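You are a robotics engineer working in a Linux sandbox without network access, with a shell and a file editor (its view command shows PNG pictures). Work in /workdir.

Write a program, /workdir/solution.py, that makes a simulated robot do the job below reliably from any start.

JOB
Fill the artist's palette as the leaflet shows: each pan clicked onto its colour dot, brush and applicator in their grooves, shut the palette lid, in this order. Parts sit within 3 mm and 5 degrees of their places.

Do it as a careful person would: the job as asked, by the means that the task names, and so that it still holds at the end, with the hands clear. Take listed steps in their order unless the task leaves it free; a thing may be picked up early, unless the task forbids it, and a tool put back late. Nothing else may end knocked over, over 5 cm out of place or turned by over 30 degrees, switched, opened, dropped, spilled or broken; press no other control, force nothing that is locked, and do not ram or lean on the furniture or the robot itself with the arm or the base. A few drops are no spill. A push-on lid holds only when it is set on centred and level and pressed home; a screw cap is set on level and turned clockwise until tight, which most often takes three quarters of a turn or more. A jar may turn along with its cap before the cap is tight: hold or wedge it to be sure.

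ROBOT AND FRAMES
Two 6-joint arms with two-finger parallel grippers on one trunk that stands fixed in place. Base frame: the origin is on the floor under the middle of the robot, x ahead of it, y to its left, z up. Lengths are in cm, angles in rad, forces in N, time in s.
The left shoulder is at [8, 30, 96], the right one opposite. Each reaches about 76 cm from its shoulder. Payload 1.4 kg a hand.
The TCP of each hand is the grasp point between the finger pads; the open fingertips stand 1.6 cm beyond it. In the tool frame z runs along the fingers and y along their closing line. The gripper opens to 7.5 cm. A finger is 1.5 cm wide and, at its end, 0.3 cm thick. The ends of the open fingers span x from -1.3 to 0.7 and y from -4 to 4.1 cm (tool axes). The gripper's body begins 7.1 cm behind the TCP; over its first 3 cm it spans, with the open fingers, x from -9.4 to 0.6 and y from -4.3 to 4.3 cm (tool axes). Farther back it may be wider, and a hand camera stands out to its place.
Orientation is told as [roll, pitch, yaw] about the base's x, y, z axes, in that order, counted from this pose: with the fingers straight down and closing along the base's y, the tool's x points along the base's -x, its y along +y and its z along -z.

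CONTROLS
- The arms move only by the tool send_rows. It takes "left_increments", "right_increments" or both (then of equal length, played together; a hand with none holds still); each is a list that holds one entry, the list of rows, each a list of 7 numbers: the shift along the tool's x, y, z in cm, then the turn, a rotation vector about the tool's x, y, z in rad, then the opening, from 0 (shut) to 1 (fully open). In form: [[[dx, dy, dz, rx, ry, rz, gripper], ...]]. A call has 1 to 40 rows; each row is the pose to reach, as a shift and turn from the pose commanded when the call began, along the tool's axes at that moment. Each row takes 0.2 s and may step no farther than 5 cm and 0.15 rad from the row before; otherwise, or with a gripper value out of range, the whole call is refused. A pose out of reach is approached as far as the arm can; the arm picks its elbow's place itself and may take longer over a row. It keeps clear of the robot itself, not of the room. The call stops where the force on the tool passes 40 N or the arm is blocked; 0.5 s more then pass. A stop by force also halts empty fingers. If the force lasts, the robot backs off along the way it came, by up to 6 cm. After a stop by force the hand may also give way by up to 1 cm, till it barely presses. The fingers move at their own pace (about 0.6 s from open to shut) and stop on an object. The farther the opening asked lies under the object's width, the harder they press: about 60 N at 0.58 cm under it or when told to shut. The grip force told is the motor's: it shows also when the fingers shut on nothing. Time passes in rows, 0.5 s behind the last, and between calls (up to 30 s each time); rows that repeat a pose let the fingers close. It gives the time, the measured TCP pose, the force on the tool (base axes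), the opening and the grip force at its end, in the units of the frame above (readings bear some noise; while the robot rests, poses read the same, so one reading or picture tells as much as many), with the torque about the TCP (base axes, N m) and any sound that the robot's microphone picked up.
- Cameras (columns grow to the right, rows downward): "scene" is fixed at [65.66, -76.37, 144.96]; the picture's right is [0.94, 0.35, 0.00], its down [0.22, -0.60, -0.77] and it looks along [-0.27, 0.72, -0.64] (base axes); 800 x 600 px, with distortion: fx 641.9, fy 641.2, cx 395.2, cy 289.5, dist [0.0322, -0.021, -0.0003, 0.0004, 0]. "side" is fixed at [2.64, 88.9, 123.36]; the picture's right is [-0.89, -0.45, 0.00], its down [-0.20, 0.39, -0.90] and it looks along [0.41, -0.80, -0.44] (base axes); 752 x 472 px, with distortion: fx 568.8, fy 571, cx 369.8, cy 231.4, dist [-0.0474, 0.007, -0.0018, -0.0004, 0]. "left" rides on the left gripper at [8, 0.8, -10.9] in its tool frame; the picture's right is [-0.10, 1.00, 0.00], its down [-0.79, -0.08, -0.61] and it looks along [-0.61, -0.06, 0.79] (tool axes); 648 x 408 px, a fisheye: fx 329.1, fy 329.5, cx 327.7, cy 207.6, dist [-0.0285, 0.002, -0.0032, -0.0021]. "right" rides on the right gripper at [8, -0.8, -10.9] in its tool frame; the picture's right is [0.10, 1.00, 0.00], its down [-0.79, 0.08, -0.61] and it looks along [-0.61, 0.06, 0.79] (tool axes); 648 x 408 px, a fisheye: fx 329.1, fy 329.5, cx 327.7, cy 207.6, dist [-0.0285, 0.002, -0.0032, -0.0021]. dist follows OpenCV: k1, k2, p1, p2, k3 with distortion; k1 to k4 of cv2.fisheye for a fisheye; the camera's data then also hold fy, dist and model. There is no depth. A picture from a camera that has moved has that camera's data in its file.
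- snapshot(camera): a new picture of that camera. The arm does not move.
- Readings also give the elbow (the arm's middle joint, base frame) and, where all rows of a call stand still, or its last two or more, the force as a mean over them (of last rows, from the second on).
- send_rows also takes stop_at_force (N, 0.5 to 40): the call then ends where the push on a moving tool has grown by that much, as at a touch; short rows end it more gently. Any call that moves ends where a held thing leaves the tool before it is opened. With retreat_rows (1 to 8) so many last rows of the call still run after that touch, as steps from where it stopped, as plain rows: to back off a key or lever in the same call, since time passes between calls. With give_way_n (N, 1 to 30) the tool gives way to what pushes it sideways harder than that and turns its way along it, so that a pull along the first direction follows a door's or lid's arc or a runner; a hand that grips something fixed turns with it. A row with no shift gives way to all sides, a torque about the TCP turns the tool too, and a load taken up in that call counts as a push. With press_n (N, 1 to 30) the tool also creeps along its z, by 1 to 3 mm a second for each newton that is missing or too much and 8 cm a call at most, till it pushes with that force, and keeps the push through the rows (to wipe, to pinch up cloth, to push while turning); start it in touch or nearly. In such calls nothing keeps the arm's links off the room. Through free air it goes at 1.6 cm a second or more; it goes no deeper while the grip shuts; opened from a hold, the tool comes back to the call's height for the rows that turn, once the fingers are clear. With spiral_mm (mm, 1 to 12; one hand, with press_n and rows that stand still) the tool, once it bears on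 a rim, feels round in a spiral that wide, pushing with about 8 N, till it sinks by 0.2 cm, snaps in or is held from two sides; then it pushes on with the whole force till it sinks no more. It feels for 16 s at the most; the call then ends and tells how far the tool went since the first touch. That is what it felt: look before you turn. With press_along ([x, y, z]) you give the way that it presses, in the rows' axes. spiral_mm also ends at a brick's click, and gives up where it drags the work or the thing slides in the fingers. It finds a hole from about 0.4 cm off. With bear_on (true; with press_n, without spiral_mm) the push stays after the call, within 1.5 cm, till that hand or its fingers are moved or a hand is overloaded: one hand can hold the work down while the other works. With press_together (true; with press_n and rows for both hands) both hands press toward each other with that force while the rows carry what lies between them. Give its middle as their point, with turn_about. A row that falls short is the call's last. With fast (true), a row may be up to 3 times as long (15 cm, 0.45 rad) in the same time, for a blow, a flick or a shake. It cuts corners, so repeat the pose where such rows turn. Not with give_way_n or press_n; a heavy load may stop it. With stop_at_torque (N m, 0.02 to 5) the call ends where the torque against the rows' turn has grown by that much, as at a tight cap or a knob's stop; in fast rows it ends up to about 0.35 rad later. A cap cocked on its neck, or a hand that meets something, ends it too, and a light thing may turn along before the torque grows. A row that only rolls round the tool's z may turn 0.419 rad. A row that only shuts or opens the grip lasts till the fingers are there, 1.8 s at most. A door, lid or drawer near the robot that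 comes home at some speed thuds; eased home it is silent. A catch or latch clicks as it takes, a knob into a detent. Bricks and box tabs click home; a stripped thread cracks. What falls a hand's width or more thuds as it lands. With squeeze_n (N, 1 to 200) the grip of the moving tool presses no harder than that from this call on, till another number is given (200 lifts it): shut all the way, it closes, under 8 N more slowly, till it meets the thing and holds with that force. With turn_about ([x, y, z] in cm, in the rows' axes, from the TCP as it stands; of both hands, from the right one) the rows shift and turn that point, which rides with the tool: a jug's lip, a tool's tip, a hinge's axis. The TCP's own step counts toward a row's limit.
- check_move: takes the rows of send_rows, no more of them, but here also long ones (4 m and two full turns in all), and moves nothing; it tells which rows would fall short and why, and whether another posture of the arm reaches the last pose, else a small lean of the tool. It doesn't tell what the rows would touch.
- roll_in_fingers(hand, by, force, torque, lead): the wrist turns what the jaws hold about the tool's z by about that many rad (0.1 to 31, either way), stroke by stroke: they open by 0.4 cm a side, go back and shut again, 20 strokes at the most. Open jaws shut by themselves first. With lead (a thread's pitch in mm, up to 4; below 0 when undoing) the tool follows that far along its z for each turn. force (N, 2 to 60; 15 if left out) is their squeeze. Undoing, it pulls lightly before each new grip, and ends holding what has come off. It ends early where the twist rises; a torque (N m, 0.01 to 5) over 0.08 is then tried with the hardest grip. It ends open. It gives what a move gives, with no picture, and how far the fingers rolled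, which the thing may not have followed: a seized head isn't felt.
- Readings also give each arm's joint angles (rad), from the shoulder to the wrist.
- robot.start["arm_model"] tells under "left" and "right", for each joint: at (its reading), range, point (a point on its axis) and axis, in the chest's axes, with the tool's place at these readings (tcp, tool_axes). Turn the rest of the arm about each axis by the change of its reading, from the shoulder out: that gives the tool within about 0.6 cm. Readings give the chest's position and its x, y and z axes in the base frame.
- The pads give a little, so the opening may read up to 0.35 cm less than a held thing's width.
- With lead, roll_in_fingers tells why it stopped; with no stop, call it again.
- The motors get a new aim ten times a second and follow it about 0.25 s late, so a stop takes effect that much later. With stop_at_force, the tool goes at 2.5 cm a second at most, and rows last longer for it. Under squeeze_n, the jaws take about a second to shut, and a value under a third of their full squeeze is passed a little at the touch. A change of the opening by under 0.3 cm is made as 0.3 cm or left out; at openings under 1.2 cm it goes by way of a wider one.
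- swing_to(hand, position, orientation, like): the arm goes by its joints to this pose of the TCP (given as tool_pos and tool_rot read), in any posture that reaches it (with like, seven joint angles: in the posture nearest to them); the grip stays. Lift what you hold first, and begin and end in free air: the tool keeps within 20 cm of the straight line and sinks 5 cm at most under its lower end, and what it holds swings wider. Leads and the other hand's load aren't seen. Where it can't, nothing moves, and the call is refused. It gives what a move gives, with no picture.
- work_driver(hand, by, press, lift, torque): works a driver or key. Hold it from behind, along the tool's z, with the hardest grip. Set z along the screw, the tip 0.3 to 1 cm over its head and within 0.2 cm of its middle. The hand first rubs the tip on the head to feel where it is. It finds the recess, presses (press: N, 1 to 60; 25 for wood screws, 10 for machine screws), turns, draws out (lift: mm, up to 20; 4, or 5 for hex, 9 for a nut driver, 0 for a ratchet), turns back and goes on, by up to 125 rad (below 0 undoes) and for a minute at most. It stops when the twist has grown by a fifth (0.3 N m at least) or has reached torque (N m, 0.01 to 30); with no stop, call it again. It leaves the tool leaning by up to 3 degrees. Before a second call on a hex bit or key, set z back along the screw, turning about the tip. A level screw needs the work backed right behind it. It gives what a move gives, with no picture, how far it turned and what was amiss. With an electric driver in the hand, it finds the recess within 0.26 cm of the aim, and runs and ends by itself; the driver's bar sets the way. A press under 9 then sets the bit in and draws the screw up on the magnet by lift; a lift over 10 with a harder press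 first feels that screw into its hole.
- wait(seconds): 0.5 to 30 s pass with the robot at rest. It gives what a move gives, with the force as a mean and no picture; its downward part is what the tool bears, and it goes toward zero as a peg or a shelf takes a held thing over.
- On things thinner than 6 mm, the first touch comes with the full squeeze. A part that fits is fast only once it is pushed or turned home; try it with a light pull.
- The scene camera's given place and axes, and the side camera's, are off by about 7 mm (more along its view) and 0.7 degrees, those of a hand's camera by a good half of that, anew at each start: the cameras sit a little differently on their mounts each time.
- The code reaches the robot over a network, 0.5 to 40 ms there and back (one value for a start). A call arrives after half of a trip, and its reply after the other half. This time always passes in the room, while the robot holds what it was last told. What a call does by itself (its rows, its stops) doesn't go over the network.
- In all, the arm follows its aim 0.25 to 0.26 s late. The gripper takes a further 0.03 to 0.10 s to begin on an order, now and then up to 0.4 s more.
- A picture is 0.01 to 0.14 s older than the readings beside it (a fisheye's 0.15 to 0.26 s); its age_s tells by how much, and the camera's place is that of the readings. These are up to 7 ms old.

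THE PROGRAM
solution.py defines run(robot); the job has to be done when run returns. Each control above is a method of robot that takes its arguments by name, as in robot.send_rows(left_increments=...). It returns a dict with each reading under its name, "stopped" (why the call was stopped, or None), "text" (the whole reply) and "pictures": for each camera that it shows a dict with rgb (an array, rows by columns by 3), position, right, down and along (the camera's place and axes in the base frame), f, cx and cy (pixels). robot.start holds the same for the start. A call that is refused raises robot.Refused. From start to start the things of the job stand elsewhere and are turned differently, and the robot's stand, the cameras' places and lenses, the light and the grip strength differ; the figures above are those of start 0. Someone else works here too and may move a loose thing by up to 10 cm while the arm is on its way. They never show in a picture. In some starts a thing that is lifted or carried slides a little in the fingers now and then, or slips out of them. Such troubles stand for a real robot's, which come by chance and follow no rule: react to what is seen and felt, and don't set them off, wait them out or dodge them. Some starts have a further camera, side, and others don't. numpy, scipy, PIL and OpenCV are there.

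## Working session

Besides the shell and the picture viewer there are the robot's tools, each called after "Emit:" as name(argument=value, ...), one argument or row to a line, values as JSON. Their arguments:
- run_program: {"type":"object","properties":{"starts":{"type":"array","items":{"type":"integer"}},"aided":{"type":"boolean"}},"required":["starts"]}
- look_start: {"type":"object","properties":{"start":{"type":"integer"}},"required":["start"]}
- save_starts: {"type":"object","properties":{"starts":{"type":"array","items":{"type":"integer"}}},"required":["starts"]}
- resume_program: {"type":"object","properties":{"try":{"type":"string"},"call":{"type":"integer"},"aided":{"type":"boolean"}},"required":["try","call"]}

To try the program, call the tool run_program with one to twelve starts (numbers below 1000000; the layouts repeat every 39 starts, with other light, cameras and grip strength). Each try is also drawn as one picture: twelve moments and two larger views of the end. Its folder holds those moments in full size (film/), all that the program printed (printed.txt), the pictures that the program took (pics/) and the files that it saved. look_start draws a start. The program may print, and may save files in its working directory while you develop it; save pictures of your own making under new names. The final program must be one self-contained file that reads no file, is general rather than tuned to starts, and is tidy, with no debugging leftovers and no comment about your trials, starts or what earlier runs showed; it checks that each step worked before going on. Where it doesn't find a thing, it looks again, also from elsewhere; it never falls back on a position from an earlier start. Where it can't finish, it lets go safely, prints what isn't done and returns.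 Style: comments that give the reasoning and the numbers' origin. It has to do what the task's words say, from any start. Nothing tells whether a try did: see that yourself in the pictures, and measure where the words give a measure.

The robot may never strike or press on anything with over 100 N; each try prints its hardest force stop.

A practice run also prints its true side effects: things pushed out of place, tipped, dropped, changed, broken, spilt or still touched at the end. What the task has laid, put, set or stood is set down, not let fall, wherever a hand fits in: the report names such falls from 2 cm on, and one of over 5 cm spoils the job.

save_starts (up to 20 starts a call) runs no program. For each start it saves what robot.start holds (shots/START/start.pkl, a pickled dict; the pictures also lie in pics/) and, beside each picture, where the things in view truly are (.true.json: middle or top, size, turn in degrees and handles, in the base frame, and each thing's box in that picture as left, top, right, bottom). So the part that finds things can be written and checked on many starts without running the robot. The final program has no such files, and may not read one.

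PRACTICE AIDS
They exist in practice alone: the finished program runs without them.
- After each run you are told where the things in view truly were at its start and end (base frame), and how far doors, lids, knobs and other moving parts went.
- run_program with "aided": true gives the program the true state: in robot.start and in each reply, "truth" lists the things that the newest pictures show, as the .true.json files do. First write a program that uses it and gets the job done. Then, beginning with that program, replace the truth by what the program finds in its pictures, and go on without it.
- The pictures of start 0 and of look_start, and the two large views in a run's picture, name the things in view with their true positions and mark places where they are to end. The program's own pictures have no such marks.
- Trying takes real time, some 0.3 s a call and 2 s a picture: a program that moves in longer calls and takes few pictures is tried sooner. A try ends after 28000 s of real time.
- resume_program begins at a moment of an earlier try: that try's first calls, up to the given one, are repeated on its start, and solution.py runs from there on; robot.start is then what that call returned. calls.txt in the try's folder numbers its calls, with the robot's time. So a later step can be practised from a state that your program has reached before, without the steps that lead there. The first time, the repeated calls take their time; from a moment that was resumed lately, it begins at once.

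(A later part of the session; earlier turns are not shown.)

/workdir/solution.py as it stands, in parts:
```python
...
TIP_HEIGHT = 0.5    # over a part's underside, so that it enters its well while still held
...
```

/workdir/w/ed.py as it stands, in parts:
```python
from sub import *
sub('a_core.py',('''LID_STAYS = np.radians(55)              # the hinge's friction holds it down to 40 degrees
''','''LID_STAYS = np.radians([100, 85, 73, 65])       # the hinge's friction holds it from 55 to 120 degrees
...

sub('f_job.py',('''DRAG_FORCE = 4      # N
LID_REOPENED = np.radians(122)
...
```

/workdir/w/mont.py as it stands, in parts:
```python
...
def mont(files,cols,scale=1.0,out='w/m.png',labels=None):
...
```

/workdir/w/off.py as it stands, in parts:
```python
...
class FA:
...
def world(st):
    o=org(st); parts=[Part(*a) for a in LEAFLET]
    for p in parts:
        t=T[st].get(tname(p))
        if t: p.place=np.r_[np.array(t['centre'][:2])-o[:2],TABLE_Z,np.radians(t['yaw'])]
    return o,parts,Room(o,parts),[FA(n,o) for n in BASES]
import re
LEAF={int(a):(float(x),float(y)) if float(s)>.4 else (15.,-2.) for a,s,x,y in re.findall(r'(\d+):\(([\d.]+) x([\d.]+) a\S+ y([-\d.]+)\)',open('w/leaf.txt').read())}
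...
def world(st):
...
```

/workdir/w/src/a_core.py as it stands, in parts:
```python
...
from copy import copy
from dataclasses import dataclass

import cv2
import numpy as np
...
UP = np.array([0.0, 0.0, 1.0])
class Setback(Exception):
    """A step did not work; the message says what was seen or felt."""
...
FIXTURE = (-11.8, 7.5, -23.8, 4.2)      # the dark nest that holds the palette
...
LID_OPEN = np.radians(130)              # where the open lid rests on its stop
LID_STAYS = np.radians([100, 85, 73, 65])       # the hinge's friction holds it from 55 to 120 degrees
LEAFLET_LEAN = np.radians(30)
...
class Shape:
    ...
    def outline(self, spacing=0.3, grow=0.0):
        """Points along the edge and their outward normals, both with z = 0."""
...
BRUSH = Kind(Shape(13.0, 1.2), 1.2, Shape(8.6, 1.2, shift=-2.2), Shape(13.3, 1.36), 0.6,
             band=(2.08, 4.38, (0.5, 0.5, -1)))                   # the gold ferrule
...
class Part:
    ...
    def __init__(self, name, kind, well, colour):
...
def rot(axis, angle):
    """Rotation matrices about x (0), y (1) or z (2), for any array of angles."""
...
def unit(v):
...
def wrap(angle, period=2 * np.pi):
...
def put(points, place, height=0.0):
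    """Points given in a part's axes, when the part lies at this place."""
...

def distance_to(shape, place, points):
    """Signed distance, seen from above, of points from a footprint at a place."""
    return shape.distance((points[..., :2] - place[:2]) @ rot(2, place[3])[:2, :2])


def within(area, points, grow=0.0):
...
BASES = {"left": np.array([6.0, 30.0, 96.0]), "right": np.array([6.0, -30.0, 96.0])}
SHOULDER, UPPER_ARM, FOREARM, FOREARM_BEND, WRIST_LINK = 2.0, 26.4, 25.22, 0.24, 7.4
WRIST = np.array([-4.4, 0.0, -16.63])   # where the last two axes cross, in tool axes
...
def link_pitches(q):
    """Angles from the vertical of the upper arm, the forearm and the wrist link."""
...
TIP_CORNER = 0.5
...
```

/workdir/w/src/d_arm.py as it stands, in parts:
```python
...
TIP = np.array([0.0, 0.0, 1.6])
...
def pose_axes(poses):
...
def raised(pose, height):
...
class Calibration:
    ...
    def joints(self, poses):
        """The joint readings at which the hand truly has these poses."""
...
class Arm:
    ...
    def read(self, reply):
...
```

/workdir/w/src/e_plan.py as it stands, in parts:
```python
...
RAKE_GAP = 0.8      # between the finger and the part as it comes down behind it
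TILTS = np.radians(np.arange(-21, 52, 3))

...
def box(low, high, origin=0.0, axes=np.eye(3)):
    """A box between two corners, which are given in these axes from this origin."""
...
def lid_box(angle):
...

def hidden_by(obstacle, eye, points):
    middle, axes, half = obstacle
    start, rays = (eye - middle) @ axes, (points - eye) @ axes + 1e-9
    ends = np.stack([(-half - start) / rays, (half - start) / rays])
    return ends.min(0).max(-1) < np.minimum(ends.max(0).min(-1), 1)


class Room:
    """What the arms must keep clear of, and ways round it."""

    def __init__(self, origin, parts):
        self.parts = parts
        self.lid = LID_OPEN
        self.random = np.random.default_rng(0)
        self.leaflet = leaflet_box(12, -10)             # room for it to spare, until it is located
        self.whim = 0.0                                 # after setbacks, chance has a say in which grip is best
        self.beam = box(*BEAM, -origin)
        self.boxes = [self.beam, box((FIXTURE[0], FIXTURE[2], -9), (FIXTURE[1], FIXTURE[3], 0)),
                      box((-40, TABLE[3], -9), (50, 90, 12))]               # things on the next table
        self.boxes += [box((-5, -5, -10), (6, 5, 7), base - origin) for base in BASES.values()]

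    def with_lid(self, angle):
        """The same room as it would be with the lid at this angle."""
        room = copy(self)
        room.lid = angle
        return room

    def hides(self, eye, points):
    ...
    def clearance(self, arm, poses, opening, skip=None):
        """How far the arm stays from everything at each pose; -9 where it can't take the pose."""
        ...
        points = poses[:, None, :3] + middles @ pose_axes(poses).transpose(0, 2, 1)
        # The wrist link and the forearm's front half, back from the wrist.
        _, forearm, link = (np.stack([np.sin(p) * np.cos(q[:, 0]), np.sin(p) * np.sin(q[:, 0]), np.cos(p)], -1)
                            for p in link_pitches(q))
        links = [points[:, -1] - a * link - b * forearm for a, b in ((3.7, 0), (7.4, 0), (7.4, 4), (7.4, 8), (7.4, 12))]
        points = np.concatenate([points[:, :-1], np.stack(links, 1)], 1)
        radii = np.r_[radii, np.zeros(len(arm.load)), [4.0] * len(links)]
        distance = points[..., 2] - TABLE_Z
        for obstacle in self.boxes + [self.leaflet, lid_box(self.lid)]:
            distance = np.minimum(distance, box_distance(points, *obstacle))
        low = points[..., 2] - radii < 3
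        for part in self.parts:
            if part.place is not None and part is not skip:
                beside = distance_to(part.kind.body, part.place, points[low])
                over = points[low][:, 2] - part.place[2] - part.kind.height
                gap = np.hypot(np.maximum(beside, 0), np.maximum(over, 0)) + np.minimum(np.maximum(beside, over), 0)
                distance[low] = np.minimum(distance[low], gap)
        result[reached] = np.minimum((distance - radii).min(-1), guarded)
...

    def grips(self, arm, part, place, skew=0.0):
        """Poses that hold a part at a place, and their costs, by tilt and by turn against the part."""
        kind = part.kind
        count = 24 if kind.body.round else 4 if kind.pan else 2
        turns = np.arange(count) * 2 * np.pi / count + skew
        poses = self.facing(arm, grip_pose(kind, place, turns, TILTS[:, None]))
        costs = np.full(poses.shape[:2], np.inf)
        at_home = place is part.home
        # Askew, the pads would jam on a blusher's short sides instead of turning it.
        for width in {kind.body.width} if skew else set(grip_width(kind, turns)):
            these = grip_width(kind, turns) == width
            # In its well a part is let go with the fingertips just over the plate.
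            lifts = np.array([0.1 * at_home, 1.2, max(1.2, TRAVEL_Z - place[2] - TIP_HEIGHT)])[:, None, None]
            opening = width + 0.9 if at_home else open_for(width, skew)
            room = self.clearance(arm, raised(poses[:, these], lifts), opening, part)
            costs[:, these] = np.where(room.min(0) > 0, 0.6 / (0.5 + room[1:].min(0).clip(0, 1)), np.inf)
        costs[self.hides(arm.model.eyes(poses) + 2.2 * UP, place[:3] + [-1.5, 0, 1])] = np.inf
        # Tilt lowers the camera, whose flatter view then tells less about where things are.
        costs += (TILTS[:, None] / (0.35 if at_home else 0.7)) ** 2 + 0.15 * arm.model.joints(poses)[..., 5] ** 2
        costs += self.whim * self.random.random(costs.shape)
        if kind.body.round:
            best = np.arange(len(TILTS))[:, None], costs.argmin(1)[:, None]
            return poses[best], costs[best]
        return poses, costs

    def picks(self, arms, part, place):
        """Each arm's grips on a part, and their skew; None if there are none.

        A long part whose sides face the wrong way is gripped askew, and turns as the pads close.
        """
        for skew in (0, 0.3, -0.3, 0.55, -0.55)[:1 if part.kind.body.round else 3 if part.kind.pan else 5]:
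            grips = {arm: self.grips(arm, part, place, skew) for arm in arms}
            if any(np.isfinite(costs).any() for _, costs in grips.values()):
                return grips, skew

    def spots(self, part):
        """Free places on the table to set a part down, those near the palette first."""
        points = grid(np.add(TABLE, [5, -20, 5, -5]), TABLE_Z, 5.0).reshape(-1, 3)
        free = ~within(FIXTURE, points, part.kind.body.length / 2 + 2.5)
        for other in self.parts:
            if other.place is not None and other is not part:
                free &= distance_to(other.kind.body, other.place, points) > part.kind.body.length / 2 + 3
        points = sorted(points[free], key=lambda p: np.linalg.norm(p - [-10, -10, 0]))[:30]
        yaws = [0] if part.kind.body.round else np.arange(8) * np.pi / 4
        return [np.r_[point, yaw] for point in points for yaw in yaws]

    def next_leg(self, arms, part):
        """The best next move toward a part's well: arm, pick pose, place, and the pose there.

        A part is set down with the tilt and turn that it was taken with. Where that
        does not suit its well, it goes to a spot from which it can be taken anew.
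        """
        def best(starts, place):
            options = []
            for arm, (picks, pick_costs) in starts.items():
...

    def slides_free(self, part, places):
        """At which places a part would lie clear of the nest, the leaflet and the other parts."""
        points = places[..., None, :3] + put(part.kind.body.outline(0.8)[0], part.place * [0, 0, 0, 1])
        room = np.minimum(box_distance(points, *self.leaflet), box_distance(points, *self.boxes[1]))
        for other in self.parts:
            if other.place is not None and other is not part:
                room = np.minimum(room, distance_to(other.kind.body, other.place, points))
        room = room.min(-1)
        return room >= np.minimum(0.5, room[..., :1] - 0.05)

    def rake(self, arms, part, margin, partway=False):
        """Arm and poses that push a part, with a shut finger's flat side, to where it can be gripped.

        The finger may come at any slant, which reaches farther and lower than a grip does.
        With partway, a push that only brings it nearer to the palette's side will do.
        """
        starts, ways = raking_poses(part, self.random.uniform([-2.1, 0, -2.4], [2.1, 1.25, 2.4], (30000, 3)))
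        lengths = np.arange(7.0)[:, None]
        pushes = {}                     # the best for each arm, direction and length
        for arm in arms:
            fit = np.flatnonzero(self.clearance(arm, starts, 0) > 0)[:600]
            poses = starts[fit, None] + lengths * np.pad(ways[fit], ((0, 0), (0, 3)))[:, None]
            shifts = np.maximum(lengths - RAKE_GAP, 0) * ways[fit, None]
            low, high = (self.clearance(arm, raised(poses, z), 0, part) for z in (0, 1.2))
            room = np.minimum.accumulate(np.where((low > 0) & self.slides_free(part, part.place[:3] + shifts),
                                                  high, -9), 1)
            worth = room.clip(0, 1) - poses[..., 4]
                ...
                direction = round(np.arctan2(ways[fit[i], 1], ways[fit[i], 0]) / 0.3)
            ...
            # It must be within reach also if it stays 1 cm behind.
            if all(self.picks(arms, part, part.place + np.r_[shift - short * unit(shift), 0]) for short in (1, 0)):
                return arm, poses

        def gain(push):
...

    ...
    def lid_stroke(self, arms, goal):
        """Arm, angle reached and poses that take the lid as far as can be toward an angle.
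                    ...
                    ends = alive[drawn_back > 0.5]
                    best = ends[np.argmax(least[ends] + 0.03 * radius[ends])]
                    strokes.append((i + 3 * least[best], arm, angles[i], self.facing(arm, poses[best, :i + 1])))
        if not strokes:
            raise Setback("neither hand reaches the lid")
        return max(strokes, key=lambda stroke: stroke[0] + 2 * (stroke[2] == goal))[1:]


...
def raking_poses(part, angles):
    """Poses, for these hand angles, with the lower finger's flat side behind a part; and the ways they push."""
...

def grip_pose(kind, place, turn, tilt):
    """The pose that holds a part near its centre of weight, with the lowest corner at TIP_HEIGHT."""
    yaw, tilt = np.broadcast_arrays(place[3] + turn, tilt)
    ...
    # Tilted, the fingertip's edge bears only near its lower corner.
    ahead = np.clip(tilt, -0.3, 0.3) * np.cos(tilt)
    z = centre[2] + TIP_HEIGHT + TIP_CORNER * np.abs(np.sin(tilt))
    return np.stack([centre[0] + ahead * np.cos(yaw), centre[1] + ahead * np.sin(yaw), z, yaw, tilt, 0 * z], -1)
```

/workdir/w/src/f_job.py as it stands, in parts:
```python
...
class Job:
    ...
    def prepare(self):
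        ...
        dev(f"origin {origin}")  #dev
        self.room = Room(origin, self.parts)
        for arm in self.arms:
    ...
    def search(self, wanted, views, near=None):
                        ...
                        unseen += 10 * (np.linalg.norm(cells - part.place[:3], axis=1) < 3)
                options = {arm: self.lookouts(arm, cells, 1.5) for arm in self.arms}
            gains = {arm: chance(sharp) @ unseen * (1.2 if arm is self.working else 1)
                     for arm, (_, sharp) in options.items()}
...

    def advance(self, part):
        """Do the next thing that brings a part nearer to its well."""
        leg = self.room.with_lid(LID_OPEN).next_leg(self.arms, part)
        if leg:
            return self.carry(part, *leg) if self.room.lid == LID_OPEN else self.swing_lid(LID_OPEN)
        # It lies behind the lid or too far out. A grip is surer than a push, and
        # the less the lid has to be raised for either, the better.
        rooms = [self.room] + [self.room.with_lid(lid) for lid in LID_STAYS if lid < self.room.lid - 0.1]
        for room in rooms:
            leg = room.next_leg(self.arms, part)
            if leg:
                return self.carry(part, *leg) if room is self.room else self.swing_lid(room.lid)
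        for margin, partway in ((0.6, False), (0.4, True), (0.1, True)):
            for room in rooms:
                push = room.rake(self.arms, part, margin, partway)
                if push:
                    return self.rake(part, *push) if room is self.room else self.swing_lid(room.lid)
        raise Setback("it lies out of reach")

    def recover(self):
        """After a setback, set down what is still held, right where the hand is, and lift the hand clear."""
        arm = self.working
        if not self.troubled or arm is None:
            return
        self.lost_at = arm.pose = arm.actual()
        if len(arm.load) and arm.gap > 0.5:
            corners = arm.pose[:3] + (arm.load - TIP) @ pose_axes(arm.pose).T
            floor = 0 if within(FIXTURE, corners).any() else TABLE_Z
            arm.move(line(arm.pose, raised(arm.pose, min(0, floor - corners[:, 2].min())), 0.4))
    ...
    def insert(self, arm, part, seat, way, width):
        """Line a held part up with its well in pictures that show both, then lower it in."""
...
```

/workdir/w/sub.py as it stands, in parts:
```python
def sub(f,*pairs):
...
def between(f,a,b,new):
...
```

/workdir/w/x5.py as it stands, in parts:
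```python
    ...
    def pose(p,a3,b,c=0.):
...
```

```bash
cd /workdir; sed -i 's/TILTS = np.radians(np.arange(-21, 52, 3))/TILTS = np.radians(np.arange(-27, 52, 3))/' w/src/e_plan.py; cat w/mont.py; ls shots | tr '\n' ' '; ls shots/6/pics; cat > w/p13.py <<'E'
from off import *
for st in range(39):
    o,parts,room,arms=world(st)
    for p in parts:
        if p.place is None: continue
        x,y=p.place[:2]
        r=min(np.linalg.norm(p.place[:2]+o[:2]-b[:2]) for b in BASES.values())
        if (x>7.5 and -25<y<6) or r>66: print(st,o[:2],p.name,p.place[[0,1]].round(1),f'{np.degrees(p.place[3]):.0f}','r',[round(np.linalg.norm(p.place[:2]+o[:2]-b[:2]),1) for b in BASES.values()],LEAF[st])
E
python w/p13.py
```

```text
import cv2, numpy as np, sys
def mont(files,cols,scale=1.0,out='w/m.png',labels=None):
    ims=[]
    for i,f in enumerate(files):
        im=cv2.imread(f) if isinstance(f,str) else f
        if im is None: im=np.zeros((100,100,3),np.uint8)
        if scale!=1: im=cv2.resize(im,None,fx=scale,fy=scale,interpolation=cv2.INTER_AREA if scale<1 else cv2.INTER_CUBIC)
        im=im.copy()
        if labels: cv2.putText(im,str(labels[i]),(3,16),0,0.55,(0,255,255),1,cv2.LINE_AA)
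        ims.append(im)
    h=max(i.shape[0] for i in ims); w=max(i.shape[1] for i in ims)
    rows=(len(ims)+cols-1)//cols
    M=np.zeros((rows*h,cols*w,3),np.uint8)
    for k,im in enumerate(ims):
        r,c=divmod(k,cols); M[r*h:r*h+im.shape[0],c*w:c*w+im.shape[1]]=im
    cv2.imwrite(out,M)
def plot(series,xl,yl,title='',w=420,h=300):
    im=np.full((h,w,3),255,np.uint8); f=lambda x,y:(int((x-xl[0])/(xl[1]-xl[0])*w),int(h-(y-yl[0])/(yl[1]-yl[0])*h))
    cv2.line(im,f(xl[0],0),f(xl[1],0),(180,180,180)); cv2.line(im,f(0,yl[0]),f(0,yl[1]),(180,180,180))
    C=[(0,0,220),(0,160,0),(220,0,0),(0,160,220),(200,0,200),(160,160,0),(0,0,0)]
    for k,(x,y) in enumerate(series):
        for a,b in zip(x,y):
            if np.isfinite(a+b): cv2.circle(im,f(a,np.clip(b,*yl)),2,C[k%7],-1)
    cv2.putText(im,f'{title} x{xl} y{yl}',(3,14),0,.45,(0,0,0),1,cv2.LINE_AA); cv2.rectangle(im,(0,0),(w-1,h-1),(0,0,0)); return im
0 1 10 11 12 13 14 15 16 17 18 19 2 20 21 22 23 24 25 26 27 28 29 3 30 31 32 33 34 35 36 37 38 39 4 5 6 7 8 9 000_left.json
000_left.png
000_left.true.json
000_right.json
000_right.png
000_right.true.json
000_scene.json
000_scene.png
000_scene.true.json
000_side.json
000_side.png
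000_side.true.json
0 [43.25 14.75] brown blusher [ 18.9 -22.9] 123 r [np.float64(67.9), np.float64(60.2)] (15.0, -1.2)
2 [53.25  4.75] beige pan [ 14.2 -22.8] 178 r [np.float64(78.1), np.float64(62.6)] (12.8, -2.4)
5 [53.25 24.75] beige pan [ 14.  -29.4] 56 r [np.float64(70.3), np.float64(66.3)] (15.2, -5.8)
6 [53.25 14.75] black pan [11.3 -2.8] -104 r [np.float64(61.3), np.float64(72.1)] (15.0, -0.6)
10 [43.25  9.75] green pan [17.5 -5.4] 33 r [np.float64(60.4), np.float64(64.6)] (15.0, -0.6)
11 [53.25 24.75] blue pan [16.3 -6.4] 5 r [np.float64(64.7), np.float64(79.9)] (15.2, -0.2)
11 [53.25 24.75] pink blusher [ 13. -26.] 0 r [np.float64(67.9), np.float64(66.8)] (15.2, -0.2)
12 [53.25 19.75] beige pan [ 14.8 -25.8] 94 r [np.float64(71.8), np.float64(66.5)] (16.2, -2.4)
13 [38.25  4.75] brown blusher [ 21.2 -19.7] 64 r [np.float64(69.9), np.float64(55.5)] (15.0, -3.0)
16 [48.25 24.75] brown pan [ 23.3 -46.8] -96 r [np.float64(83.8), np.float64(66.1)] (14.0, -4.0)
18 [43.25 19.75] orange blusher [ 27.6 -26. ] 121 r [np.float64(74.2), np.float64(69.0)] (12.8, -8.4)
19 [53.25 14.75] yellow pan [ 18.  -29.6] 158 r [np.float64(79.2), np.float64(66.9)] (15.0, -1.8)
20 [53.25  9.75] purple pan [ 21.5 -29.4] -119 r [np.float64(84.9), np.float64(69.6)] (14.8, -6.6)
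21 [43.25 14.75] brown pan [ 19.4 -22.6] 168 r [np.float64(68.1), np.float64(60.8)] (16.2, -1.0)
21 [43.25 14.75] yellow pan [ 15.5 -15. ] 137 r [np.float64(60.8), np.float64(60.5)] (16.2, -1.0)
22 [48.25 14.75] orange blusher [ 15.6 -20.6] 126 r [np.float64(68.1), np.float64(62.8)] (15.0, -3.0)
23 [43.25 24.75] orange blusher [ 21.7 -22.2] -21 r [np.float64(65.0), np.float64(67.3)] (13.2, -4.0)
24 [43.25 19.75] pink pan [ 15.2 -22.6] -157 r [np.float64(61.8), np.float64(59.0)] (15.5, -0.6)
24 [43.25 19.75] purple pan [ 26.3 -23.8] -133 r [np.float64(72.1), np.float64(68.7)] (15.5, -0.6)
26 [53.25 14.75] purple pan [ 21.  -22.6] 8 r [np.float64(78.0), np.float64(71.7)] (15.0, -9.4)
26 [53.25 14.75] yellow pan [ 19.2 -14.4] -139 r [np.float64(72.8), np.float64(73.1)] (15.0, -9.4)
27 [48.25 24.75] purple pan [ 20.  -15.8] -105 r [np.float64(65.8), np.float64(73.4)] (15.0, -7.0)
28 [53.25 14.75] yellow pan [ 13.5 -23.8] 133 r [np.float64(72.2), np.float64(64.2)] (15.2, -8.8)
29 [53.25 14.75] pink blusher [ 21. -26.] -160 r [np.float64(79.8), np.float64(70.8)] (15.2, -2.4)
29 [53.25 14.75] orange blusher [ 20.2 -32.8] 40 r [np.float64(82.9), np.float64(68.5)] (15.2, -2.4)
32 [43.25  9.75] brown pan [ 13.8 -23.8] -10 r [np.float64(67.4), np.float64(53.5)] (15.2, -5.2)
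34 [43.25 19.75] purple pan [ 20.2 -15.4] -109 r [np.float64(62.9), np.float64(66.9)] (14.0, -0.6)
36 [53.25  9.75] purple pan [ 13.  -21.4] -113 r [np.float64(73.3), np.float64(63.0)] (14.2, -1.6)
37 [48.25  9.75] purple pan [ 12.8 -23.8] -68 r [np.float64(70.5), np.float64(57.3)] (14.0, -0.2)
```

```bash
cd /workdir; python - <<'E'
import sys; sys.path.insert(0,'w')
from mont import *
ims=[]
for s in (6,11,27,29,26,10):
    im=cv2.imread(f'shots/{s}/pics/000_scene.png'); ims.append(im[60:420,180:700])
mont(ims,3,1.25,labels=[6,11,27,29,26,10])
E
```

```text
(no output)
```

View /workdir/w/m.png

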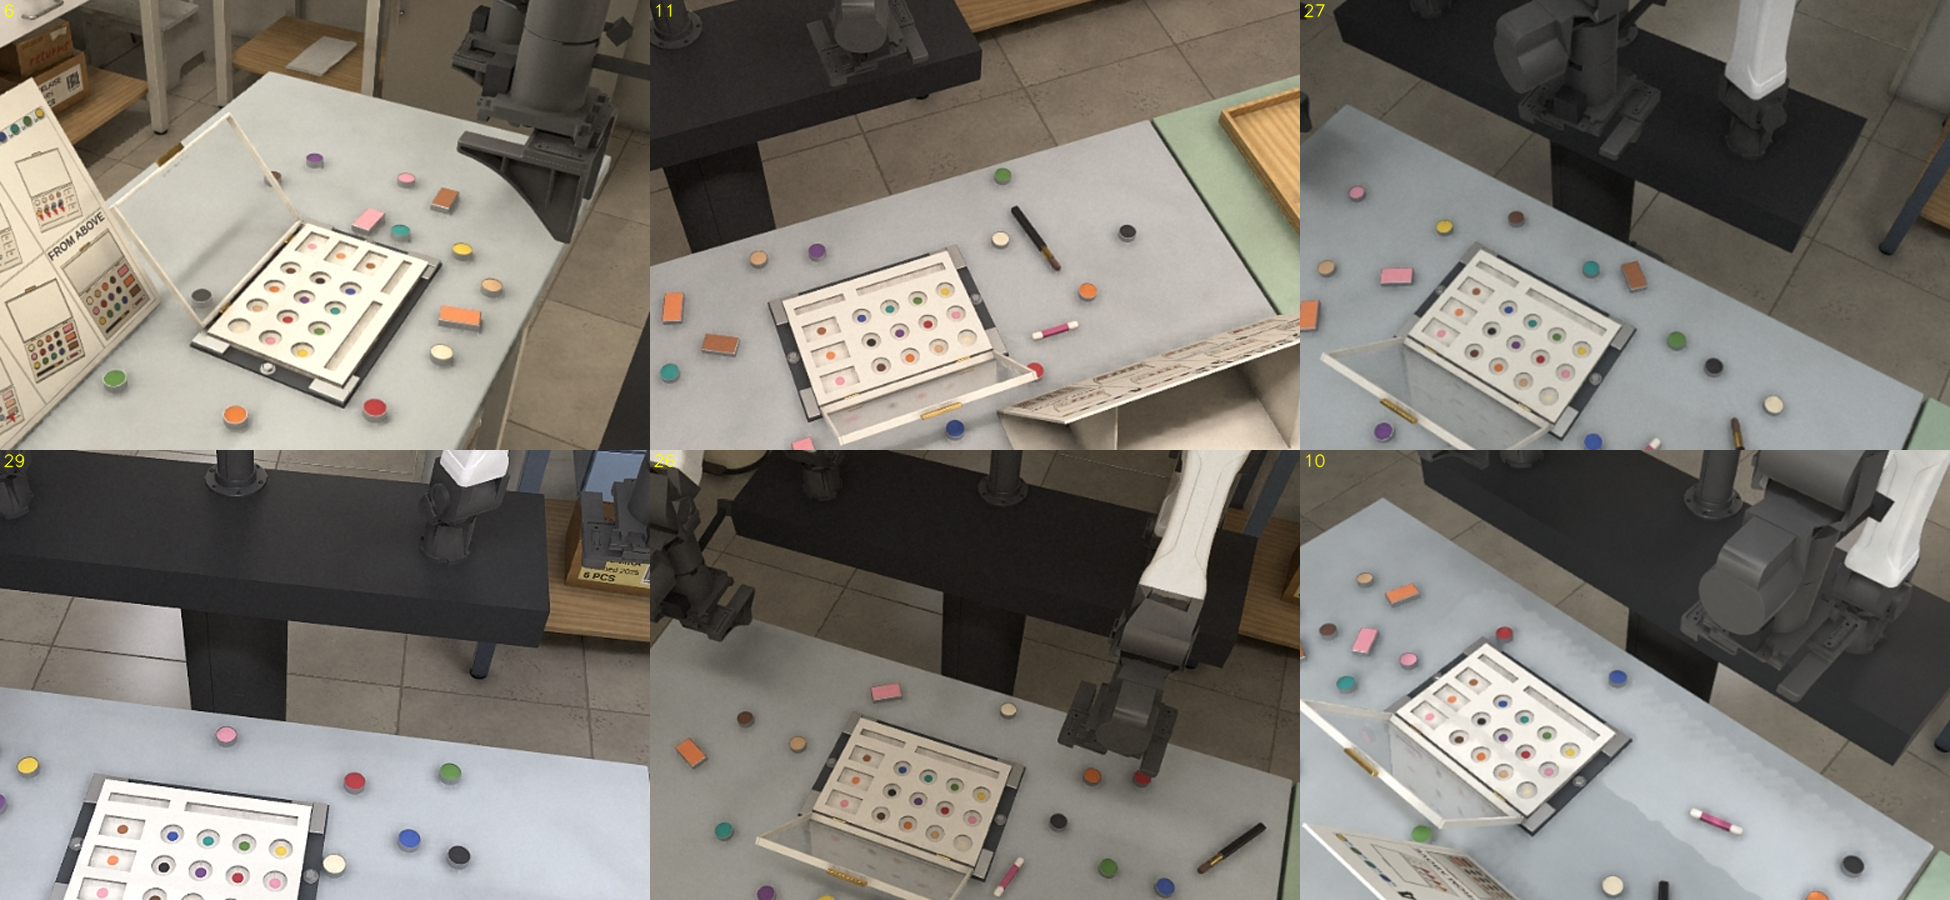

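```bash
cd /workdir; cat w/p10.py; cat > w/p14.py <<'E'
from off import *
from multiprocessing import Pool
CASES=[(6,7),(11,11),(27,6),(29,12),(26,6),(26,8),(10,9),(23,13),(11,12),(34,6),(21,8)]
def job(c):
    st,i=c; o,parts,room,arms=world(st); p=parts[i]
    for q in parts[:i]: q.place=q.home; q.done=True
    out=[f'{st} {p.name} {p.place[:2].round(1)}']; rng=np.random.default_rng(0)
    ang=rng.uniform([-2.1,0,-2.4],[2.1,1.4,2.4],(60000,3))
    starts,ways=raking_poses(p,ang)
    for lid in (130,100,85,73,65,58,45,30,10):
        r=room.with_lid(np.radians(lid)); s=f'  lid {lid}:'
        for arm in arms:
            g=r.grips(arm,p,p.place)[1]
            c=r.clearance(arm,starts,0); ok=c>0
            d=np.degrees(np.arctan2(ways[ok,1],ways[ok,0]))%360
            h=np.histogram(d,np.arange(0,361,30))[0]
            s+=f' | {arm.side[0]} grips {np.isfinite(g).sum()} rakes '+' '.join(f'{30*k+15}:{n}' for k,n in enumerate(h) if n)
        out.append(s)
    return '\n'.join(out)
if __name__=='__main__':
    for t in Pool(2).imap(job,CASES[:6]): print(t,flush=True)
E
python w/p14.py
```

```text
from off import *
from multiprocessing import Pool
def rough(room,arm,part,maxroll,n=60000,rng=np.random.default_rng(0)):
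    kind=part.kind
    yaw,tilt,roll,along=rng.uniform([-np.pi,-0.6,-1,-1],[np.pi,1.25,1,1],(n,4)).T
    roll=roll*np.minimum(np.pi/2,np.arcsin(np.minimum(1,np.sin(maxroll)/np.abs(np.sin(tilt)))))
    P=np.c_[np.zeros((n,3)),yaw,tilt,roll]; A=pose_axes(P); y=A[...,1]; cy=np.arctan2(y[:,1],y[:,0])-part.place[3]
    c=np.tile(part.place[:3],(n,1))
    if kind.body.round: w=np.full(n,2.6); ok=np.ones(n,bool)
    elif kind.pan:
        w=4.8*np.abs(np.cos(cy))+2.7*np.abs(np.sin(cy)); ok=(np.abs(np.cos(cy))<0.5)|(np.abs(np.sin(cy))<0.26)
        al=along*1.2*(np.abs(np.cos(cy))<0.5); c=c+al[:,None]*rot(2,part.place[3])[:,0]; w=np.where(np.abs(np.cos(cy))<0.5,2.7/np.maximum(.1,np.abs(np.sin(cy)))+1.2*np.abs(np.cos(cy)),w)
    else:
        ok=np.abs(np.cos(cy))<0.7; w=1.2/np.maximum(.1,np.abs(np.sin(cy)))+1.2*np.abs(np.cos(cy)); c=c+(along*(kind.body.length/2-1.2))[:,None]*rot(2,part.place[3])[:,0]
    P[:,:3]=c+UP*(0.55+0.5*np.abs(A[:,2,0]))[:,None]
    best=-9;cnt=0
    for op in (3,3.8,4.6,5.4,6.5):
        m=ok&(w+1.1<=op)&(w+1.1>op-0.8-(op==3)*2)
        if m.any():
            r=np.minimum(room.clearance(arm,P[m],op,part),room.clearance(arm,raised(P[m],1.2),op,part)); cnt+=(r>0).sum()
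    return cnt
def job(st):
    o,parts,room,arms=world(st); out=[]
    for p in parts:
        if p.place is None: continue
        if not any(np.isfinite(room.grips(a,p,p.place)[1]).any() for a in arms):
            t=f"{st} {p.name} {p.place[:2].round()} r {[round(float(np.linalg.norm((p.place[:3]-a.model.base)[:2]))) for a in arms]} leaf {LEAF[st]}"
            for lid in (130,100,85,68,55,0):
                R=room.with_lid(np.radians(lid))
                t+=f" | {lid}: {'G' if any(np.isfinite(R.grips(a,p,p.place)[1]).any() for a in arms) else '-'} "+'/'.join(str(sum(rough(R,a,p,np.radians(m)) for a in arms)) for m in (0.1,12))
            out.append(t)
        p.place=p.home
    return out
if __name__=='__main__':
    for t in Pool(2).imap(job,[int(a) for a in sys.argv[1:]] or range(39)):
        for l in t: print(l,flush=True)
6 black pan [11.3 -2.8]
  lid 130: | l grips 0 rakes  | r grips 0 rakes 
  lid 100: | l grips 0 rakes  | r grips 0 rakes 
  lid 85: | l grips 0 rakes  | r grips 0 rakes 
  lid 73: | l grips 0 rakes  | r grips 0 rakes 
  lid 65: | l grips 0 rakes  | r grips 0 rakes 
  lid 58: | l grips 0 rakes 165:3 195:21 225:16 | r grips 0 rakes 
  lid 45: | l grips 0 rakes 135:3 165:171 195:185 225:122 | r grips 0 rakes 
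  lid 30: | l grips 0 rakes 135:91 165:465 195:428 225:279 255:8 | r grips 0 rakes 
  lid 10: | l grips 2 rakes 45:16 75:70 105:167 135:421 165:713 195:657 225:404 255:95 285:19 | r grips 0 rakes 
11 blue pan [16.3 -6.4]
  lid 130: | l grips 0 rakes  | r grips 0 rakes 
  lid 100: | l grips 0 rakes  | r grips 0 rakes 
  lid 85: | l grips 0 rakes  | r grips 0 rakes 
  lid 73: | l grips 0 rakes 195:1 225:2 | r grips 0 rakes 
  lid 65: | l grips 0 rakes 165:66 195:97 225:26 | r grips 0 rakes 
  lid 58: | l grips 0 rakes 165:162 195:236 225:42 | r grips 0 rakes 
  lid 45: | l grips 0 rakes 135:14 165:285 195:358 225:72 | r grips 0 rakes 
  lid 30: | l grips 0 rakes 135:59 165:304 195:392 225:102 | r grips 0 rakes 
  lid 10: | l grips 1 rakes 75:1 105:33 135:127 165:321 195:398 225:158 255:9 285:1 | r grips 0 rakes 
27 purple pan [ 20.  -15.8]
  lid 130: | l grips 0 rakes  | r grips 0 rakes 
  lid 100: | l grips 0 rakes  | r grips 0 rakes 
  lid 85: | l grips 0 rakes  | r grips 0 rakes 
  lid 73: | l grips 0 rakes 195:1 225:7 | r grips 0 rakes 
  lid 65: | l grips 0 rakes 135:22 165:15 195:35 225:36 | r grips 0 rakes 
  lid 58: | l grips 0 rakes 135:86 165:68 195:82 225:65 | r grips 0 rakes 
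  lid 45: | l grips 0 rakes 135:184 165:120 195:104 225:100 | r grips 0 rakes 
  lid 30: | l grips 0 rakes 105:2 135:206 165:121 195:107 225:118 | r grips 0 rakes 
  lid 10: | l grips 0 rakes 15:1 75:1 105:17 135:212 165:121 195:107 225:130 255:3 | r grips 0 rakes 
29 pink blusher [ 21. -26.]
  lid 130: | l grips 0 rakes  | r grips 0 rakes 
  lid 100: | l grips 0 rakes  | r grips 0 rakes 
  lid 85: | l grips 0 rakes  | r grips 0 rakes 
  lid 73: | l grips 0 rakes  | r grips 0 rakes 
  lid 65: | l grips 0 rakes  | r grips 0 rakes 
  lid 58: | l grips 0 rakes  | r grips 0 rakes 
  lid 45: | l grips 0 rakes  | r grips 0 rakes 
  lid 30: | l grips 0 rakes  | r grips 0 rakes 
  lid 10: | l grips 0 rakes  | r grips 0 rakes 
26 purple pan [ 21.  -22.6]
  lid 130: | l grips 0 rakes  | r grips 0 rakes 
  lid 100: | l grips 0 rakes  | r grips 0 rakes 
  lid 85: | l grips 0 rakes  | r grips 0 rakes 
  lid 73: | l grips 0 rakes  | r grips 0 rakes 
  lid 65: | l grips 0 rakes  | r grips 0 rakes 
  lid 58: | l grips 0 rakes  | r grips 0 rakes 
  lid 45: | l grips 0 rakes  | r grips 0 rakes 
  lid 30: | l grips 0 rakes  | r grips 0 rakes 
  lid 10: | l grips 0 rakes  | r grips 0 rakes 
26 yellow pan [ 19.2 -14.4]
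  lid 130: | l grips 0 rakes  | r grips 0 rakes 
  lid 100: | l grips 0 rakes  | r grips 0 rakes 
  lid 85: | l grips 0 rakes  | r grips 0 rakes 
  lid 73: | l grips 0 rakes  | r grips 0 rakes 
  lid 65: | l grips 0 rakes  | r grips 0 rakes 
  lid 58: | l grips 0 rakes  | r grips 0 rakes 
  lid 45: | l grips 0 rakes  | r grips 0 rakes 
  lid 30: | l grips 0 rakes  | r grips 0 rakes 
  lid 10: | l grips 0 rakes  | r grips 0 rakes 
```

```bash
cd /workdir; cat > w/p15.py <<'E'
from off import *
from multiprocessing import Pool
CASES=[(6,7),(11,11),(27,6),(29,12),(26,6),(26,8),(10,9),(23,13),(34,6),(21,8),(2,1),(24,6)]
def sweeps(room,arm,part,tilt,sense,dirs,ds,L):
    # sense +1: stick ahead of the hand
    hold=np.r_[0,0,TIP_HEIGHT+TIP_CORNER*abs(np.sin(tilt)),0,tilt,0]
    pts=BRUSH.body.outline(1.5)[0]+[sense*5.5,0,0]
    arm.load=(np.r_[pts+[0,0,0.4],pts+[0,0,1.2]]-hold[:3])@pose_axes(hold)+TIP
    D,H,S,Ln=np.meshgrid(dirs,[-1,1],ds,L,indexing='ij')
    way=np.stack([np.cos(D),np.sin(D),0*D],-1); a=D+H*np.pi/2; ax=np.stack([np.cos(a),np.sin(a),0*a],-1)
    out=put(part.kind.body.outline()[0],part.place)-part.place[:3]
    behind=np.max(-way@out.T,-1)+0.6+0.6
    P=np.zeros(D.shape+(6,)); P[...,:3]=part.place[:3]+(Ln-behind)[...,None]*way-S[...,None]*ax+UP*(hold[2]+0.25); P[...,3]=a+(sense<0)*np.pi; P[...,4]=tilt
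    c=room.clearance(arm,P,1.2,part); c0=room.clearance(arm,raised(P[...,0,:],1.3),1.2)
    arm.load=np.zeros((0,3))
    free=room.slides_free(part,part.place[:3]+np.maximum(Ln-.6,0)[...,None]*way)
    return np.minimum.accumulate(np.minimum(np.where(free,c,-9),c0[...,None]),-1)
def job(c):
    st,i=c; o,parts,room,arms=world(st); p=parts[i]
    for q in parts[:i]: q.place=q.home; q.done=True
    parts[15].place=None
    out=[f'{st} {p.name} {p.place[:2].round(1)}']
    dirs=np.radians(np.arange(0,360,15)); L=np.arange(0,10.)
    for lid in (130,100,73):
        r=room.with_lid(np.radians(lid)); s=f'  lid {lid}:'
        for arm in arms:
            best=np.zeros(len(dirs)); bt=np.zeros(len(dirs))
            for sense,tilts in ((1,(0,15,30,39,48)),(-1,(-20,0,15))):
                for t in tilts:
                    c=sweeps(r,arm,p,np.radians(t),sense,dirs,np.array([3,5,7,9,10.5]),L)
                    n=(c>0.2).sum(-1).max((1,2))-1
                    bt=np.where(n>best,t+1000*(sense<0),bt); best=np.maximum(best,n)
            s+=f' | {arm.side[0]} '+' '.join(f'{np.degrees(d):.0f}:{n:.0f}(t{t:.0f})' for d,n,t in zip(dirs,best,bt) if n>1)
        out.append(s)
    return '\n'.join(out)
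if __name__=='__main__':
    for t in Pool(2).imap(job,CASES): print(t,flush=True)
E
time python w/p15.py
```

```text
6 black pan [11.3 -2.8]
  lid 130: | l  | r 
  lid 100: | l  | r 
  lid 73: | l  | r 
11 blue pan [16.3 -6.4]
  lid 130: | l  | r 
  lid 100: | l  | r 
  lid 73: | l  | r 
27 purple pan [ 20.  -15.8]
  lid 130: | l  | r 150:4(t48)
  lid 100: | l  | r 150:2(t48)
  lid 73: | l  | r 135:2(t39) 150:6(t48) 330:5(t48)
29 pink blusher [ 21. -26.]
  lid 130: | l  | r 90:4(t30) 105:7(t39) 120:9(t39) 285:2(t30) 300:2(t30) 315:5(t39) 330:2(t48)
  lid 100: | l  | r 90:2(t48) 105:4(t48) 120:9(t48) 300:2(t39) 315:5(t39) 330:2(t48)
  lid 73: | l  | r 90:3(t39) 105:6(t48) 120:8(t39) 285:2(t48) 300:2(t30) 315:5(t39) 330:2(t48)
26 purple pan [ 21.  -22.6]
  lid 130: | l  | r 105:3(t39) 120:6(t39) 135:9(t48) 300:5(t39) 315:6(t48)
  lid 100: | l  | r 120:4(t48) 135:8(t48) 315:6(t48)
  lid 73: | l  | r 105:3(t48) 120:4(t39) 135:8(t48) 300:2(t48) 315:6(t48)
26 yellow pan [ 19.2 -14.4]
  lid 130: | l  | r 
  lid 100: | l  | r 
  lid 73: | l  | r 
10 green pan [17.5 -5.4]
  lid 130: | l  | r 
  lid 100: | l  | r 
  lid 73: | l  | r 165:4(t39)
23 orange blusher [ 21.7 -22.2]
  lid 130: | l 105:4(t39) 300:3(t48) | r 105:4(t39) 120:7(t39) 135:9(t30) 150:9(t39) 300:9(t48) 315:9(t30) 330:9(t39) 345:5(t48)
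  lid 100: | l  | r 105:2(t39) 120:5(t39) 135:9(t48) 150:9(t39) 315:9(t48) 330:9(t39) 345:5(t48)
  lid 73: | l 15:2(t30) 105:2(t48) 210:2(t39) | r 105:5(t30) 120:9(t39) 135:9(t30) 150:9(t39) 300:9(t39) 315:9(t30) 330:9(t39) 345:5(t48)
34 purple pan [ 20.2 -15.4]
  lid 130: | l  | r 150:3(t48) 165:9(t48) 345:5(t48)
  lid 100: | l  | r 150:3(t48) 165:8(t48) 345:5(t48)
  lid 73: | l 210:3(t39) | r 135:4(t30) 150:6(t48) 165:9(t48) 330:9(t39) 345:5(t48)
21 yellow pan [ 15.5 -15. ]
  lid 130: | l  | r 0:3(t48) 150:3(t48) 165:6(t48) 345:9(t48)
  lid 100: | l  | r 0:3(t48) 165:4(t48)
  lid 73: | l 0:2(t39) 195:3(t30) | r 0:3(t48) 150:2(t30) 165:6(t48) 345:9(t39)
2 beige pan [ 14.2 -22.8]
  lid 130: | l  | r 105:2(t15) 120:4(t15) 135:6(t30) 150:6(t39) 315:9(t30) 330:7(t48)
  lid 100: | l  | r 105:2(t30) 120:4(t30) 135:6(t48) 150:6(t39) 315:9(t30) 330:7(t48)
  lid 73: | l  | r 120:4(t48) 135:5(t39) 150:6(t39) 315:9(t39) 330:7(t48)
24 purple pan [ 26.3 -23.8]
  lid 130: | l  | r 105:4(t48) 120:7(t48) 135:9(t39) 150:9(t48) 300:9(t39) 315:9(t39) 330:6(t48)
  lid 100: | l  | r 105:4(t39) 120:7(t39) 135:9(t30) 150:9(t48) 300:9(t30) 315:9(t39) 330:6(t48)
  lid 73: | l 30:2(t48) | r 105:7(t30) 120:9(t30) 135:9(t30) 150:9(t48) 285:9(t30) 300:9(t30) 315:9(t39) 330:6(t48)
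real	0m18.845s
user	0m33.057s
sys	0m1.649s
```

```bash
cd /workdir; cp -r w/src w/src_016; cd w; cat > ed30.py <<'E'
from sub import *
sub('a_core.py',
("LID_STAYS = np.radians([100, 85, 73, 65])       # the hinge's friction holds it from 55 to 120 degrees",
 "LID_STAYS = np.radians([100, 85, 73])   # the hinge's friction holds it from 55 to 120 degrees\nLID_LOW = np.radians(14)                # borne by a finger, it lets the other hand pass over"),
('''def distance_to(shape''','''def carried(thing, before, after):
    """A place or a pose after the shift and the turn about z that take before to after."""
    turn = after[3] - before[3]
    return np.r_[after[:3] + rot(2, turn) @ (thing[:3] - before[:3]), thing[3] + turn, thing[4:]]


def distance_to(shape'''))
sub('e_plan.py',
('''def hidden_by(''','''def arm_boxes(arm, pose):
    """Boxes round a hand at a pose and round its three links, with 2 cm to spare."""
    q, axes = arm.model.joints(pose) + arm.model.x[:6], pose_axes(pose)
    boxes = [box((-11.5, -6.5, -22), (12.5, 6.5, 0), pose[:3], axes)]
    joint = pose[:3] + axes @ (WRIST - TIP)
    for pitch, length in zip(link_pitches(q)[::-1], (WRIST_LINK, FOREARM, UPPER_ARM)):
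        axes = rot(2, q[0]) @ rot(1, pitch)
        boxes.append(box((-6, -6, -length), (6, 6, 0), joint, axes))
        joint = joint - length * axes[:, 2]
    return boxes


def hidden_by('''),
('''    def __init__(self, origin, parts):
        self.parts = parts
        self.lid = LID_OPEN
''','''    def __init__(self, origin, parts, arms):
        self.parts, self.arms = parts, arms
        self.lid = LID_OPEN
        self.helper, self.stroke = None, None           # the arm that bears the lid, and its poses on the way down
'''),
('''    def with_lid(self, angle):
        """The same room as it would be with the lid at this angle."""
        room = copy(self)
        room.lid = angle
        return room
''','''    def with_lid(self, angle, helper=None, stroke=None):
        """The same room as it would be with the lid at this angle."""
        room = copy(self)
        room.lid, room.helper, room.stroke = angle, helper, stroke
        return room

    def free_arms(self):
        return [arm for arm in self.arms if arm is not self.helper]
'''),
('''        for obstacle in self.boxes + [self.leaflet, lid_box(self.lid)]:
''','''        other_arm = [] if self.helper in (None, arm) else arm_boxes(self.helper, self.stroke[-1])
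        for obstacle in self.boxes + other_arm + [self.leaflet, lid_box(self.lid)]:
'''),
("def grips(self, arm, part, place, skew=0.0):","def grips(self, arm, part, place, skew=0.0, short=0.0):"),
("grip_pose(kind, place, turns, TILTS[:, None]))","grip_pose(kind, place, turns, TILTS[:, None], short))"),
("{kind.body.width} if skew else","{kind.body.width} if skew or short else"),
("def grip_pose(kind, place, turn, tilt):","def grip_pose(kind, place, turn, tilt, short):"),
('''"""The pose that holds a part near its centre of weight, with the lowest corner at TIP_HEIGHT."""''','''"""The pose that holds a part short of its centre of weight, with the lowest corner at TIP_HEIGHT."""'''),
("    ahead = np.clip(tilt, -0.3, 0.3) * np.cos(tilt)\n","    ahead = np.clip(tilt, -0.3, 0.3) * np.cos(tilt) - short\n"),
("    def rake(self, arms, part, margin, partway=False):","    def rake(self, part, margin, partway):"),
('''        pushes = {}                     # the best for each arm, direction and length
        for arm in arms:''','''        pushes = {}                     # the best for each arm, direction and length
        for arm in self.free_arms():'''),
("if all(self.picks(arms, part, part.place + np.r_[shift - short * unit(shift), 0]) for short in (1, 0)):","if all(self.picks(part, part.place + np.r_[shift - behind * unit(shift), 0]) for behind in (1, 0)):"),
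("best = ends[np.argmax(least[ends] + 0.03 * radius[ends])]","# Far from the hinge it takes least force; the arm's own side leaves room for the other.\n                    best = ends[np.argmax(least[ends] + 0.03 * (radius + y * np.sign(BASES[arm.side][1]))[ends])]"),
)
between('e_plan.py','    def picks(','    def spots(','''    def picks(self, part, place):
        """Each free arm's grips on a part, and whether they are rough ones; None if there are none.

        A long part far out is gripped roughly by its near end. If its sides face the
        wrong way it is gripped askew, and turns as the pads close.
        """
        skews = (0, 0.3, -0.3, 0.55, -0.55)[:3 if part.kind.pan else 5]
        for skew, short in [(0, 0)] if part.kind.body.round else product(skews, (0, 1.3)):
            grips = {arm: self.grips(arm, part, place, skew, short) for arm in self.free_arms()}
            if any(np.isfinite(costs).any() for _, costs in grips.values()):
                return grips, bool(skew or short)

''')
between('e_plan.py','    def next_leg(','    def slides_free(','''    def next_leg(self, part):
        """The best next move toward a part's well: arm, pick pose, the pose that sets it down, and if that is home.

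        A part is set down with the tilt and turn that it was taken with. Where that
        does not suit its well, it goes to a spot from which it can be taken anew.
        """
        def best(starts, ends):
            options = []
            for arm, (picks, pick_costs) in starts.items():
                drops, costs = ends[arm]
                index = np.unravel_index(np.argmin(pick_costs + costs), costs.shape)
                options.append(((pick_costs + costs)[index], arm, picks[index], drops[index], ends is homes))
            return min(options, key=lambda option: option[0])

        here, rough = self.picks(part, part.place) or (None, False)
        if here is None:
            return None
        opened = self.with_lid(LID_OPEN)
        homes = {arm: opened.grips(arm, part, part.home) for arm in self.arms}
        cost, *leg = best(here, homes)
        # If it may sit crooked in the fingers, or the lid is in the way, it goes to the table first.
        if rough or within(FIXTURE, part.place) or self.lid < LID_OPEN:
            cost = np.inf
        # A second leg is worth it only if it makes the work at the well clearly easier.
        detour = 1.5
        least = detour + 1 + sum(min(costs.min() for _, costs in grips.values()) for grips in (here, homes))
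        for spot in self.spots(part):
            if cost <= least + 1:
                break
            retakes = {arm: opened.grips(arm, part, spot) for arm in self.arms}
            drops = retakes if self.lid == LID_OPEN else {arm: self.grips(arm, part, spot) for arm in here}
            first, *first_leg = best(here, drops)
            total = first + detour + best(retakes, homes)[0]
            if total < cost:
                cost, leg = total, first_leg
        return leg if np.isfinite(cost) else None

''')
sub('a_core.py',("from dataclasses import dataclass\n","from dataclasses import dataclass\nfrom itertools import product\n"))
sub('f_job.py',("Room(origin, self.parts)","Room(origin, self.parts, self.arms)"),
("for arm in self.arms}\n            gains","for arm in self.room.free_arms()}\n            gains"))
between('f_job.py','    def advance(','    def recover(','''    def advance(self, part):
        """Do the next thing that brings a part nearer to its well."""
        for room, push in self.attempts():
            plan = room.rake(part, *push) if push else room.next_leg(part)
            if plan and (room.lid, room.helper) != (self.room.lid, self.room.helper):
                return self.arrange_lid(room)
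            if plan:
                return self.rake(part, *plan) if push else self.carry(part, *plan)
        raise Setback("it lies out of reach")

    def attempts(self):
        """Ways to get at a part, the surest first: the lid's state, and for a push its margin and if part way will do.

        A part may lie behind the lid or too far out. A grip is surer than a push,
        and the less the lid has to be moved for either, the better.
        """
        now = self.room
        yield now.with_lid(LID_OPEN), None
        rooms = [now] + [now.with_lid(lid) for lid in LID_STAYS if lid < now.lid - 0.1]
        yield from product(rooms, [None])
        yield from product(rooms, [(0.6, False)])
        if not now.helper:
            strokes = [(arm, now.with_lid(LID_STAYS[-1]).lid_stroke([arm], LID_LOW)) for arm in self.arms]
            rooms = [now.with_lid(stroke[1], arm, stroke[2]) for arm, stroke in strokes if stroke] + rooms
        for push in (None, (0.6, False), (0.4, True), (0.1, True)):
            yield from product(rooms, [push])

''')
sub('e_plan.py',('''        if not strokes:
            raise Setback("neither hand reaches the lid")
        return max(strokes, key=lambda stroke: stroke[0] + 2 * (stroke[2] == goal))[1:]''','''        return max(strokes, key=lambda stroke: stroke[0] + 2 * (stroke[2] == goal))[1:] if strokes else None'''))
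E
python ed30.py; cd ..; python - <<'E'
s=open('/workdir/w/off.py').read()
s=s.replace("return o,parts,Room(o,parts),[FA(n,o) for n in BASES]","arms=[FA(n,o) for n in BASES]; return o,parts,Room(o,parts,arms),arms")
open('/workdir/w/off.py','w').write(s)
E
cat > w/p8.py <<'E'
from off import *
from multiprocessing import Pool
def job(st):
    o,parts,room,arms=world(st); J=Job.__new__(Job); J.room=room; J.arms=arms; J.parts=parts; txt=[]; t0=time.time()
    def carry(part,arm,pick,drop,home):
        if home: part.done=True; tl.append(np.degrees(pick[4])); part.place=part.home; return
        skew=0 if part.kind.body.round else wrap(pick[3]-part.place[3],np.pi/2)
        txt.append(f'relay{np.degrees(pick[4]):.0f}'+('' if part.kind.body.round else f'/{np.degrees(skew):.0f}/{np.linalg.norm((pick-part.place.tolist().__add__([0,0]))[:2]):.1f}'))
        part.place=carried(part.place+[0,0,0,skew],pick,drop)
    def slide(part,arm,poses):
        txt.append(f'[{part.name} {part.place[:2].round()} {arm.side[0]} rake {(poses[-1]-poses[0])[:2].round()} {np.degrees(poses[0,3:]).round()}]'); part.place=part.place+np.r_[(poses[-1]-poses[1])[:3],0]
    def arrange(r):
        room.lid,room.helper,room.stroke=r.lid,r.helper,r.stroke; txt.append(f'LID{np.degrees(r.lid):.0f}'+(r.helper.side[0] if r.helper else ''))
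    J.carry,J.rake,J.arrange_lid=carry,slide,arrange; tl=[]
    for p in parts:
        for _ in range(12):
            if p.place is None or p.done: break
            try: J.advance(p)
            except Setback as s: txt.append(f'FAIL {p.name} {p.place[:2].round()}'); break
        else: txt.append(f'LOOP {p.name}')
        p.place=p.home; p.done=True
    return f'{st} {time.time()-t0:.0f}s tilt{max(tl):.0f} '+' '.join(txt)
if __name__=='__main__':
    for t in Pool(2).imap(job,[int(a) for a in sys.argv[1:]] or range(39)): print(t,flush=True)
E
time python w/p8.py 6 11 27 29 13 10 23 26
```

```text
6 13s tilt42 relay3 LID14r relay33 LID130 relay3/-0/0.1
11 28s tilt33 relay42 relay24 LID14r [blue pan [16. -6.] l rake [-3. -1.] [ 16.  34. -91.]] relay45 LID130 relay45/17/0.2 relay15/0/0.3 relay-6/-17/0.1
27 12s tilt30 relay3 LID14r [purple pan [ 20. -16.] l rake [-3. -1.] [-30.  42.  46.]] relay39 LID130 relay6/-0/0.1 relay0/0/0.0
29 29s tilt30 relay0 LID100 relay51/0/1.1 LID130 relay51/-0/1.1 relay12/0/0.2
13 14s tilt9 LID100 relay24/0/0.3 LID130 relay-12/0/0.2
10 23s tilt9 relay45 LID73 [green pan [17. -5.] l rake [-3. -0.] [-22.  29.  64.]] relay45 LID130
23 25s tilt33 relay39 LID100 [orange blusher [ 22. -22.] r rake [-4.  2.] [ 44.  52. -32.]] relay51/0/0.2 LID130
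26 16s tilt36 relay39 FAIL purple pan [ 21. -23.] FAIL yellow pan [ 19. -14.] relay27/-0/0.3 relay15/0/0.3
real	1m21.662s
user	2m38.065s
sys	0m1.704s
```

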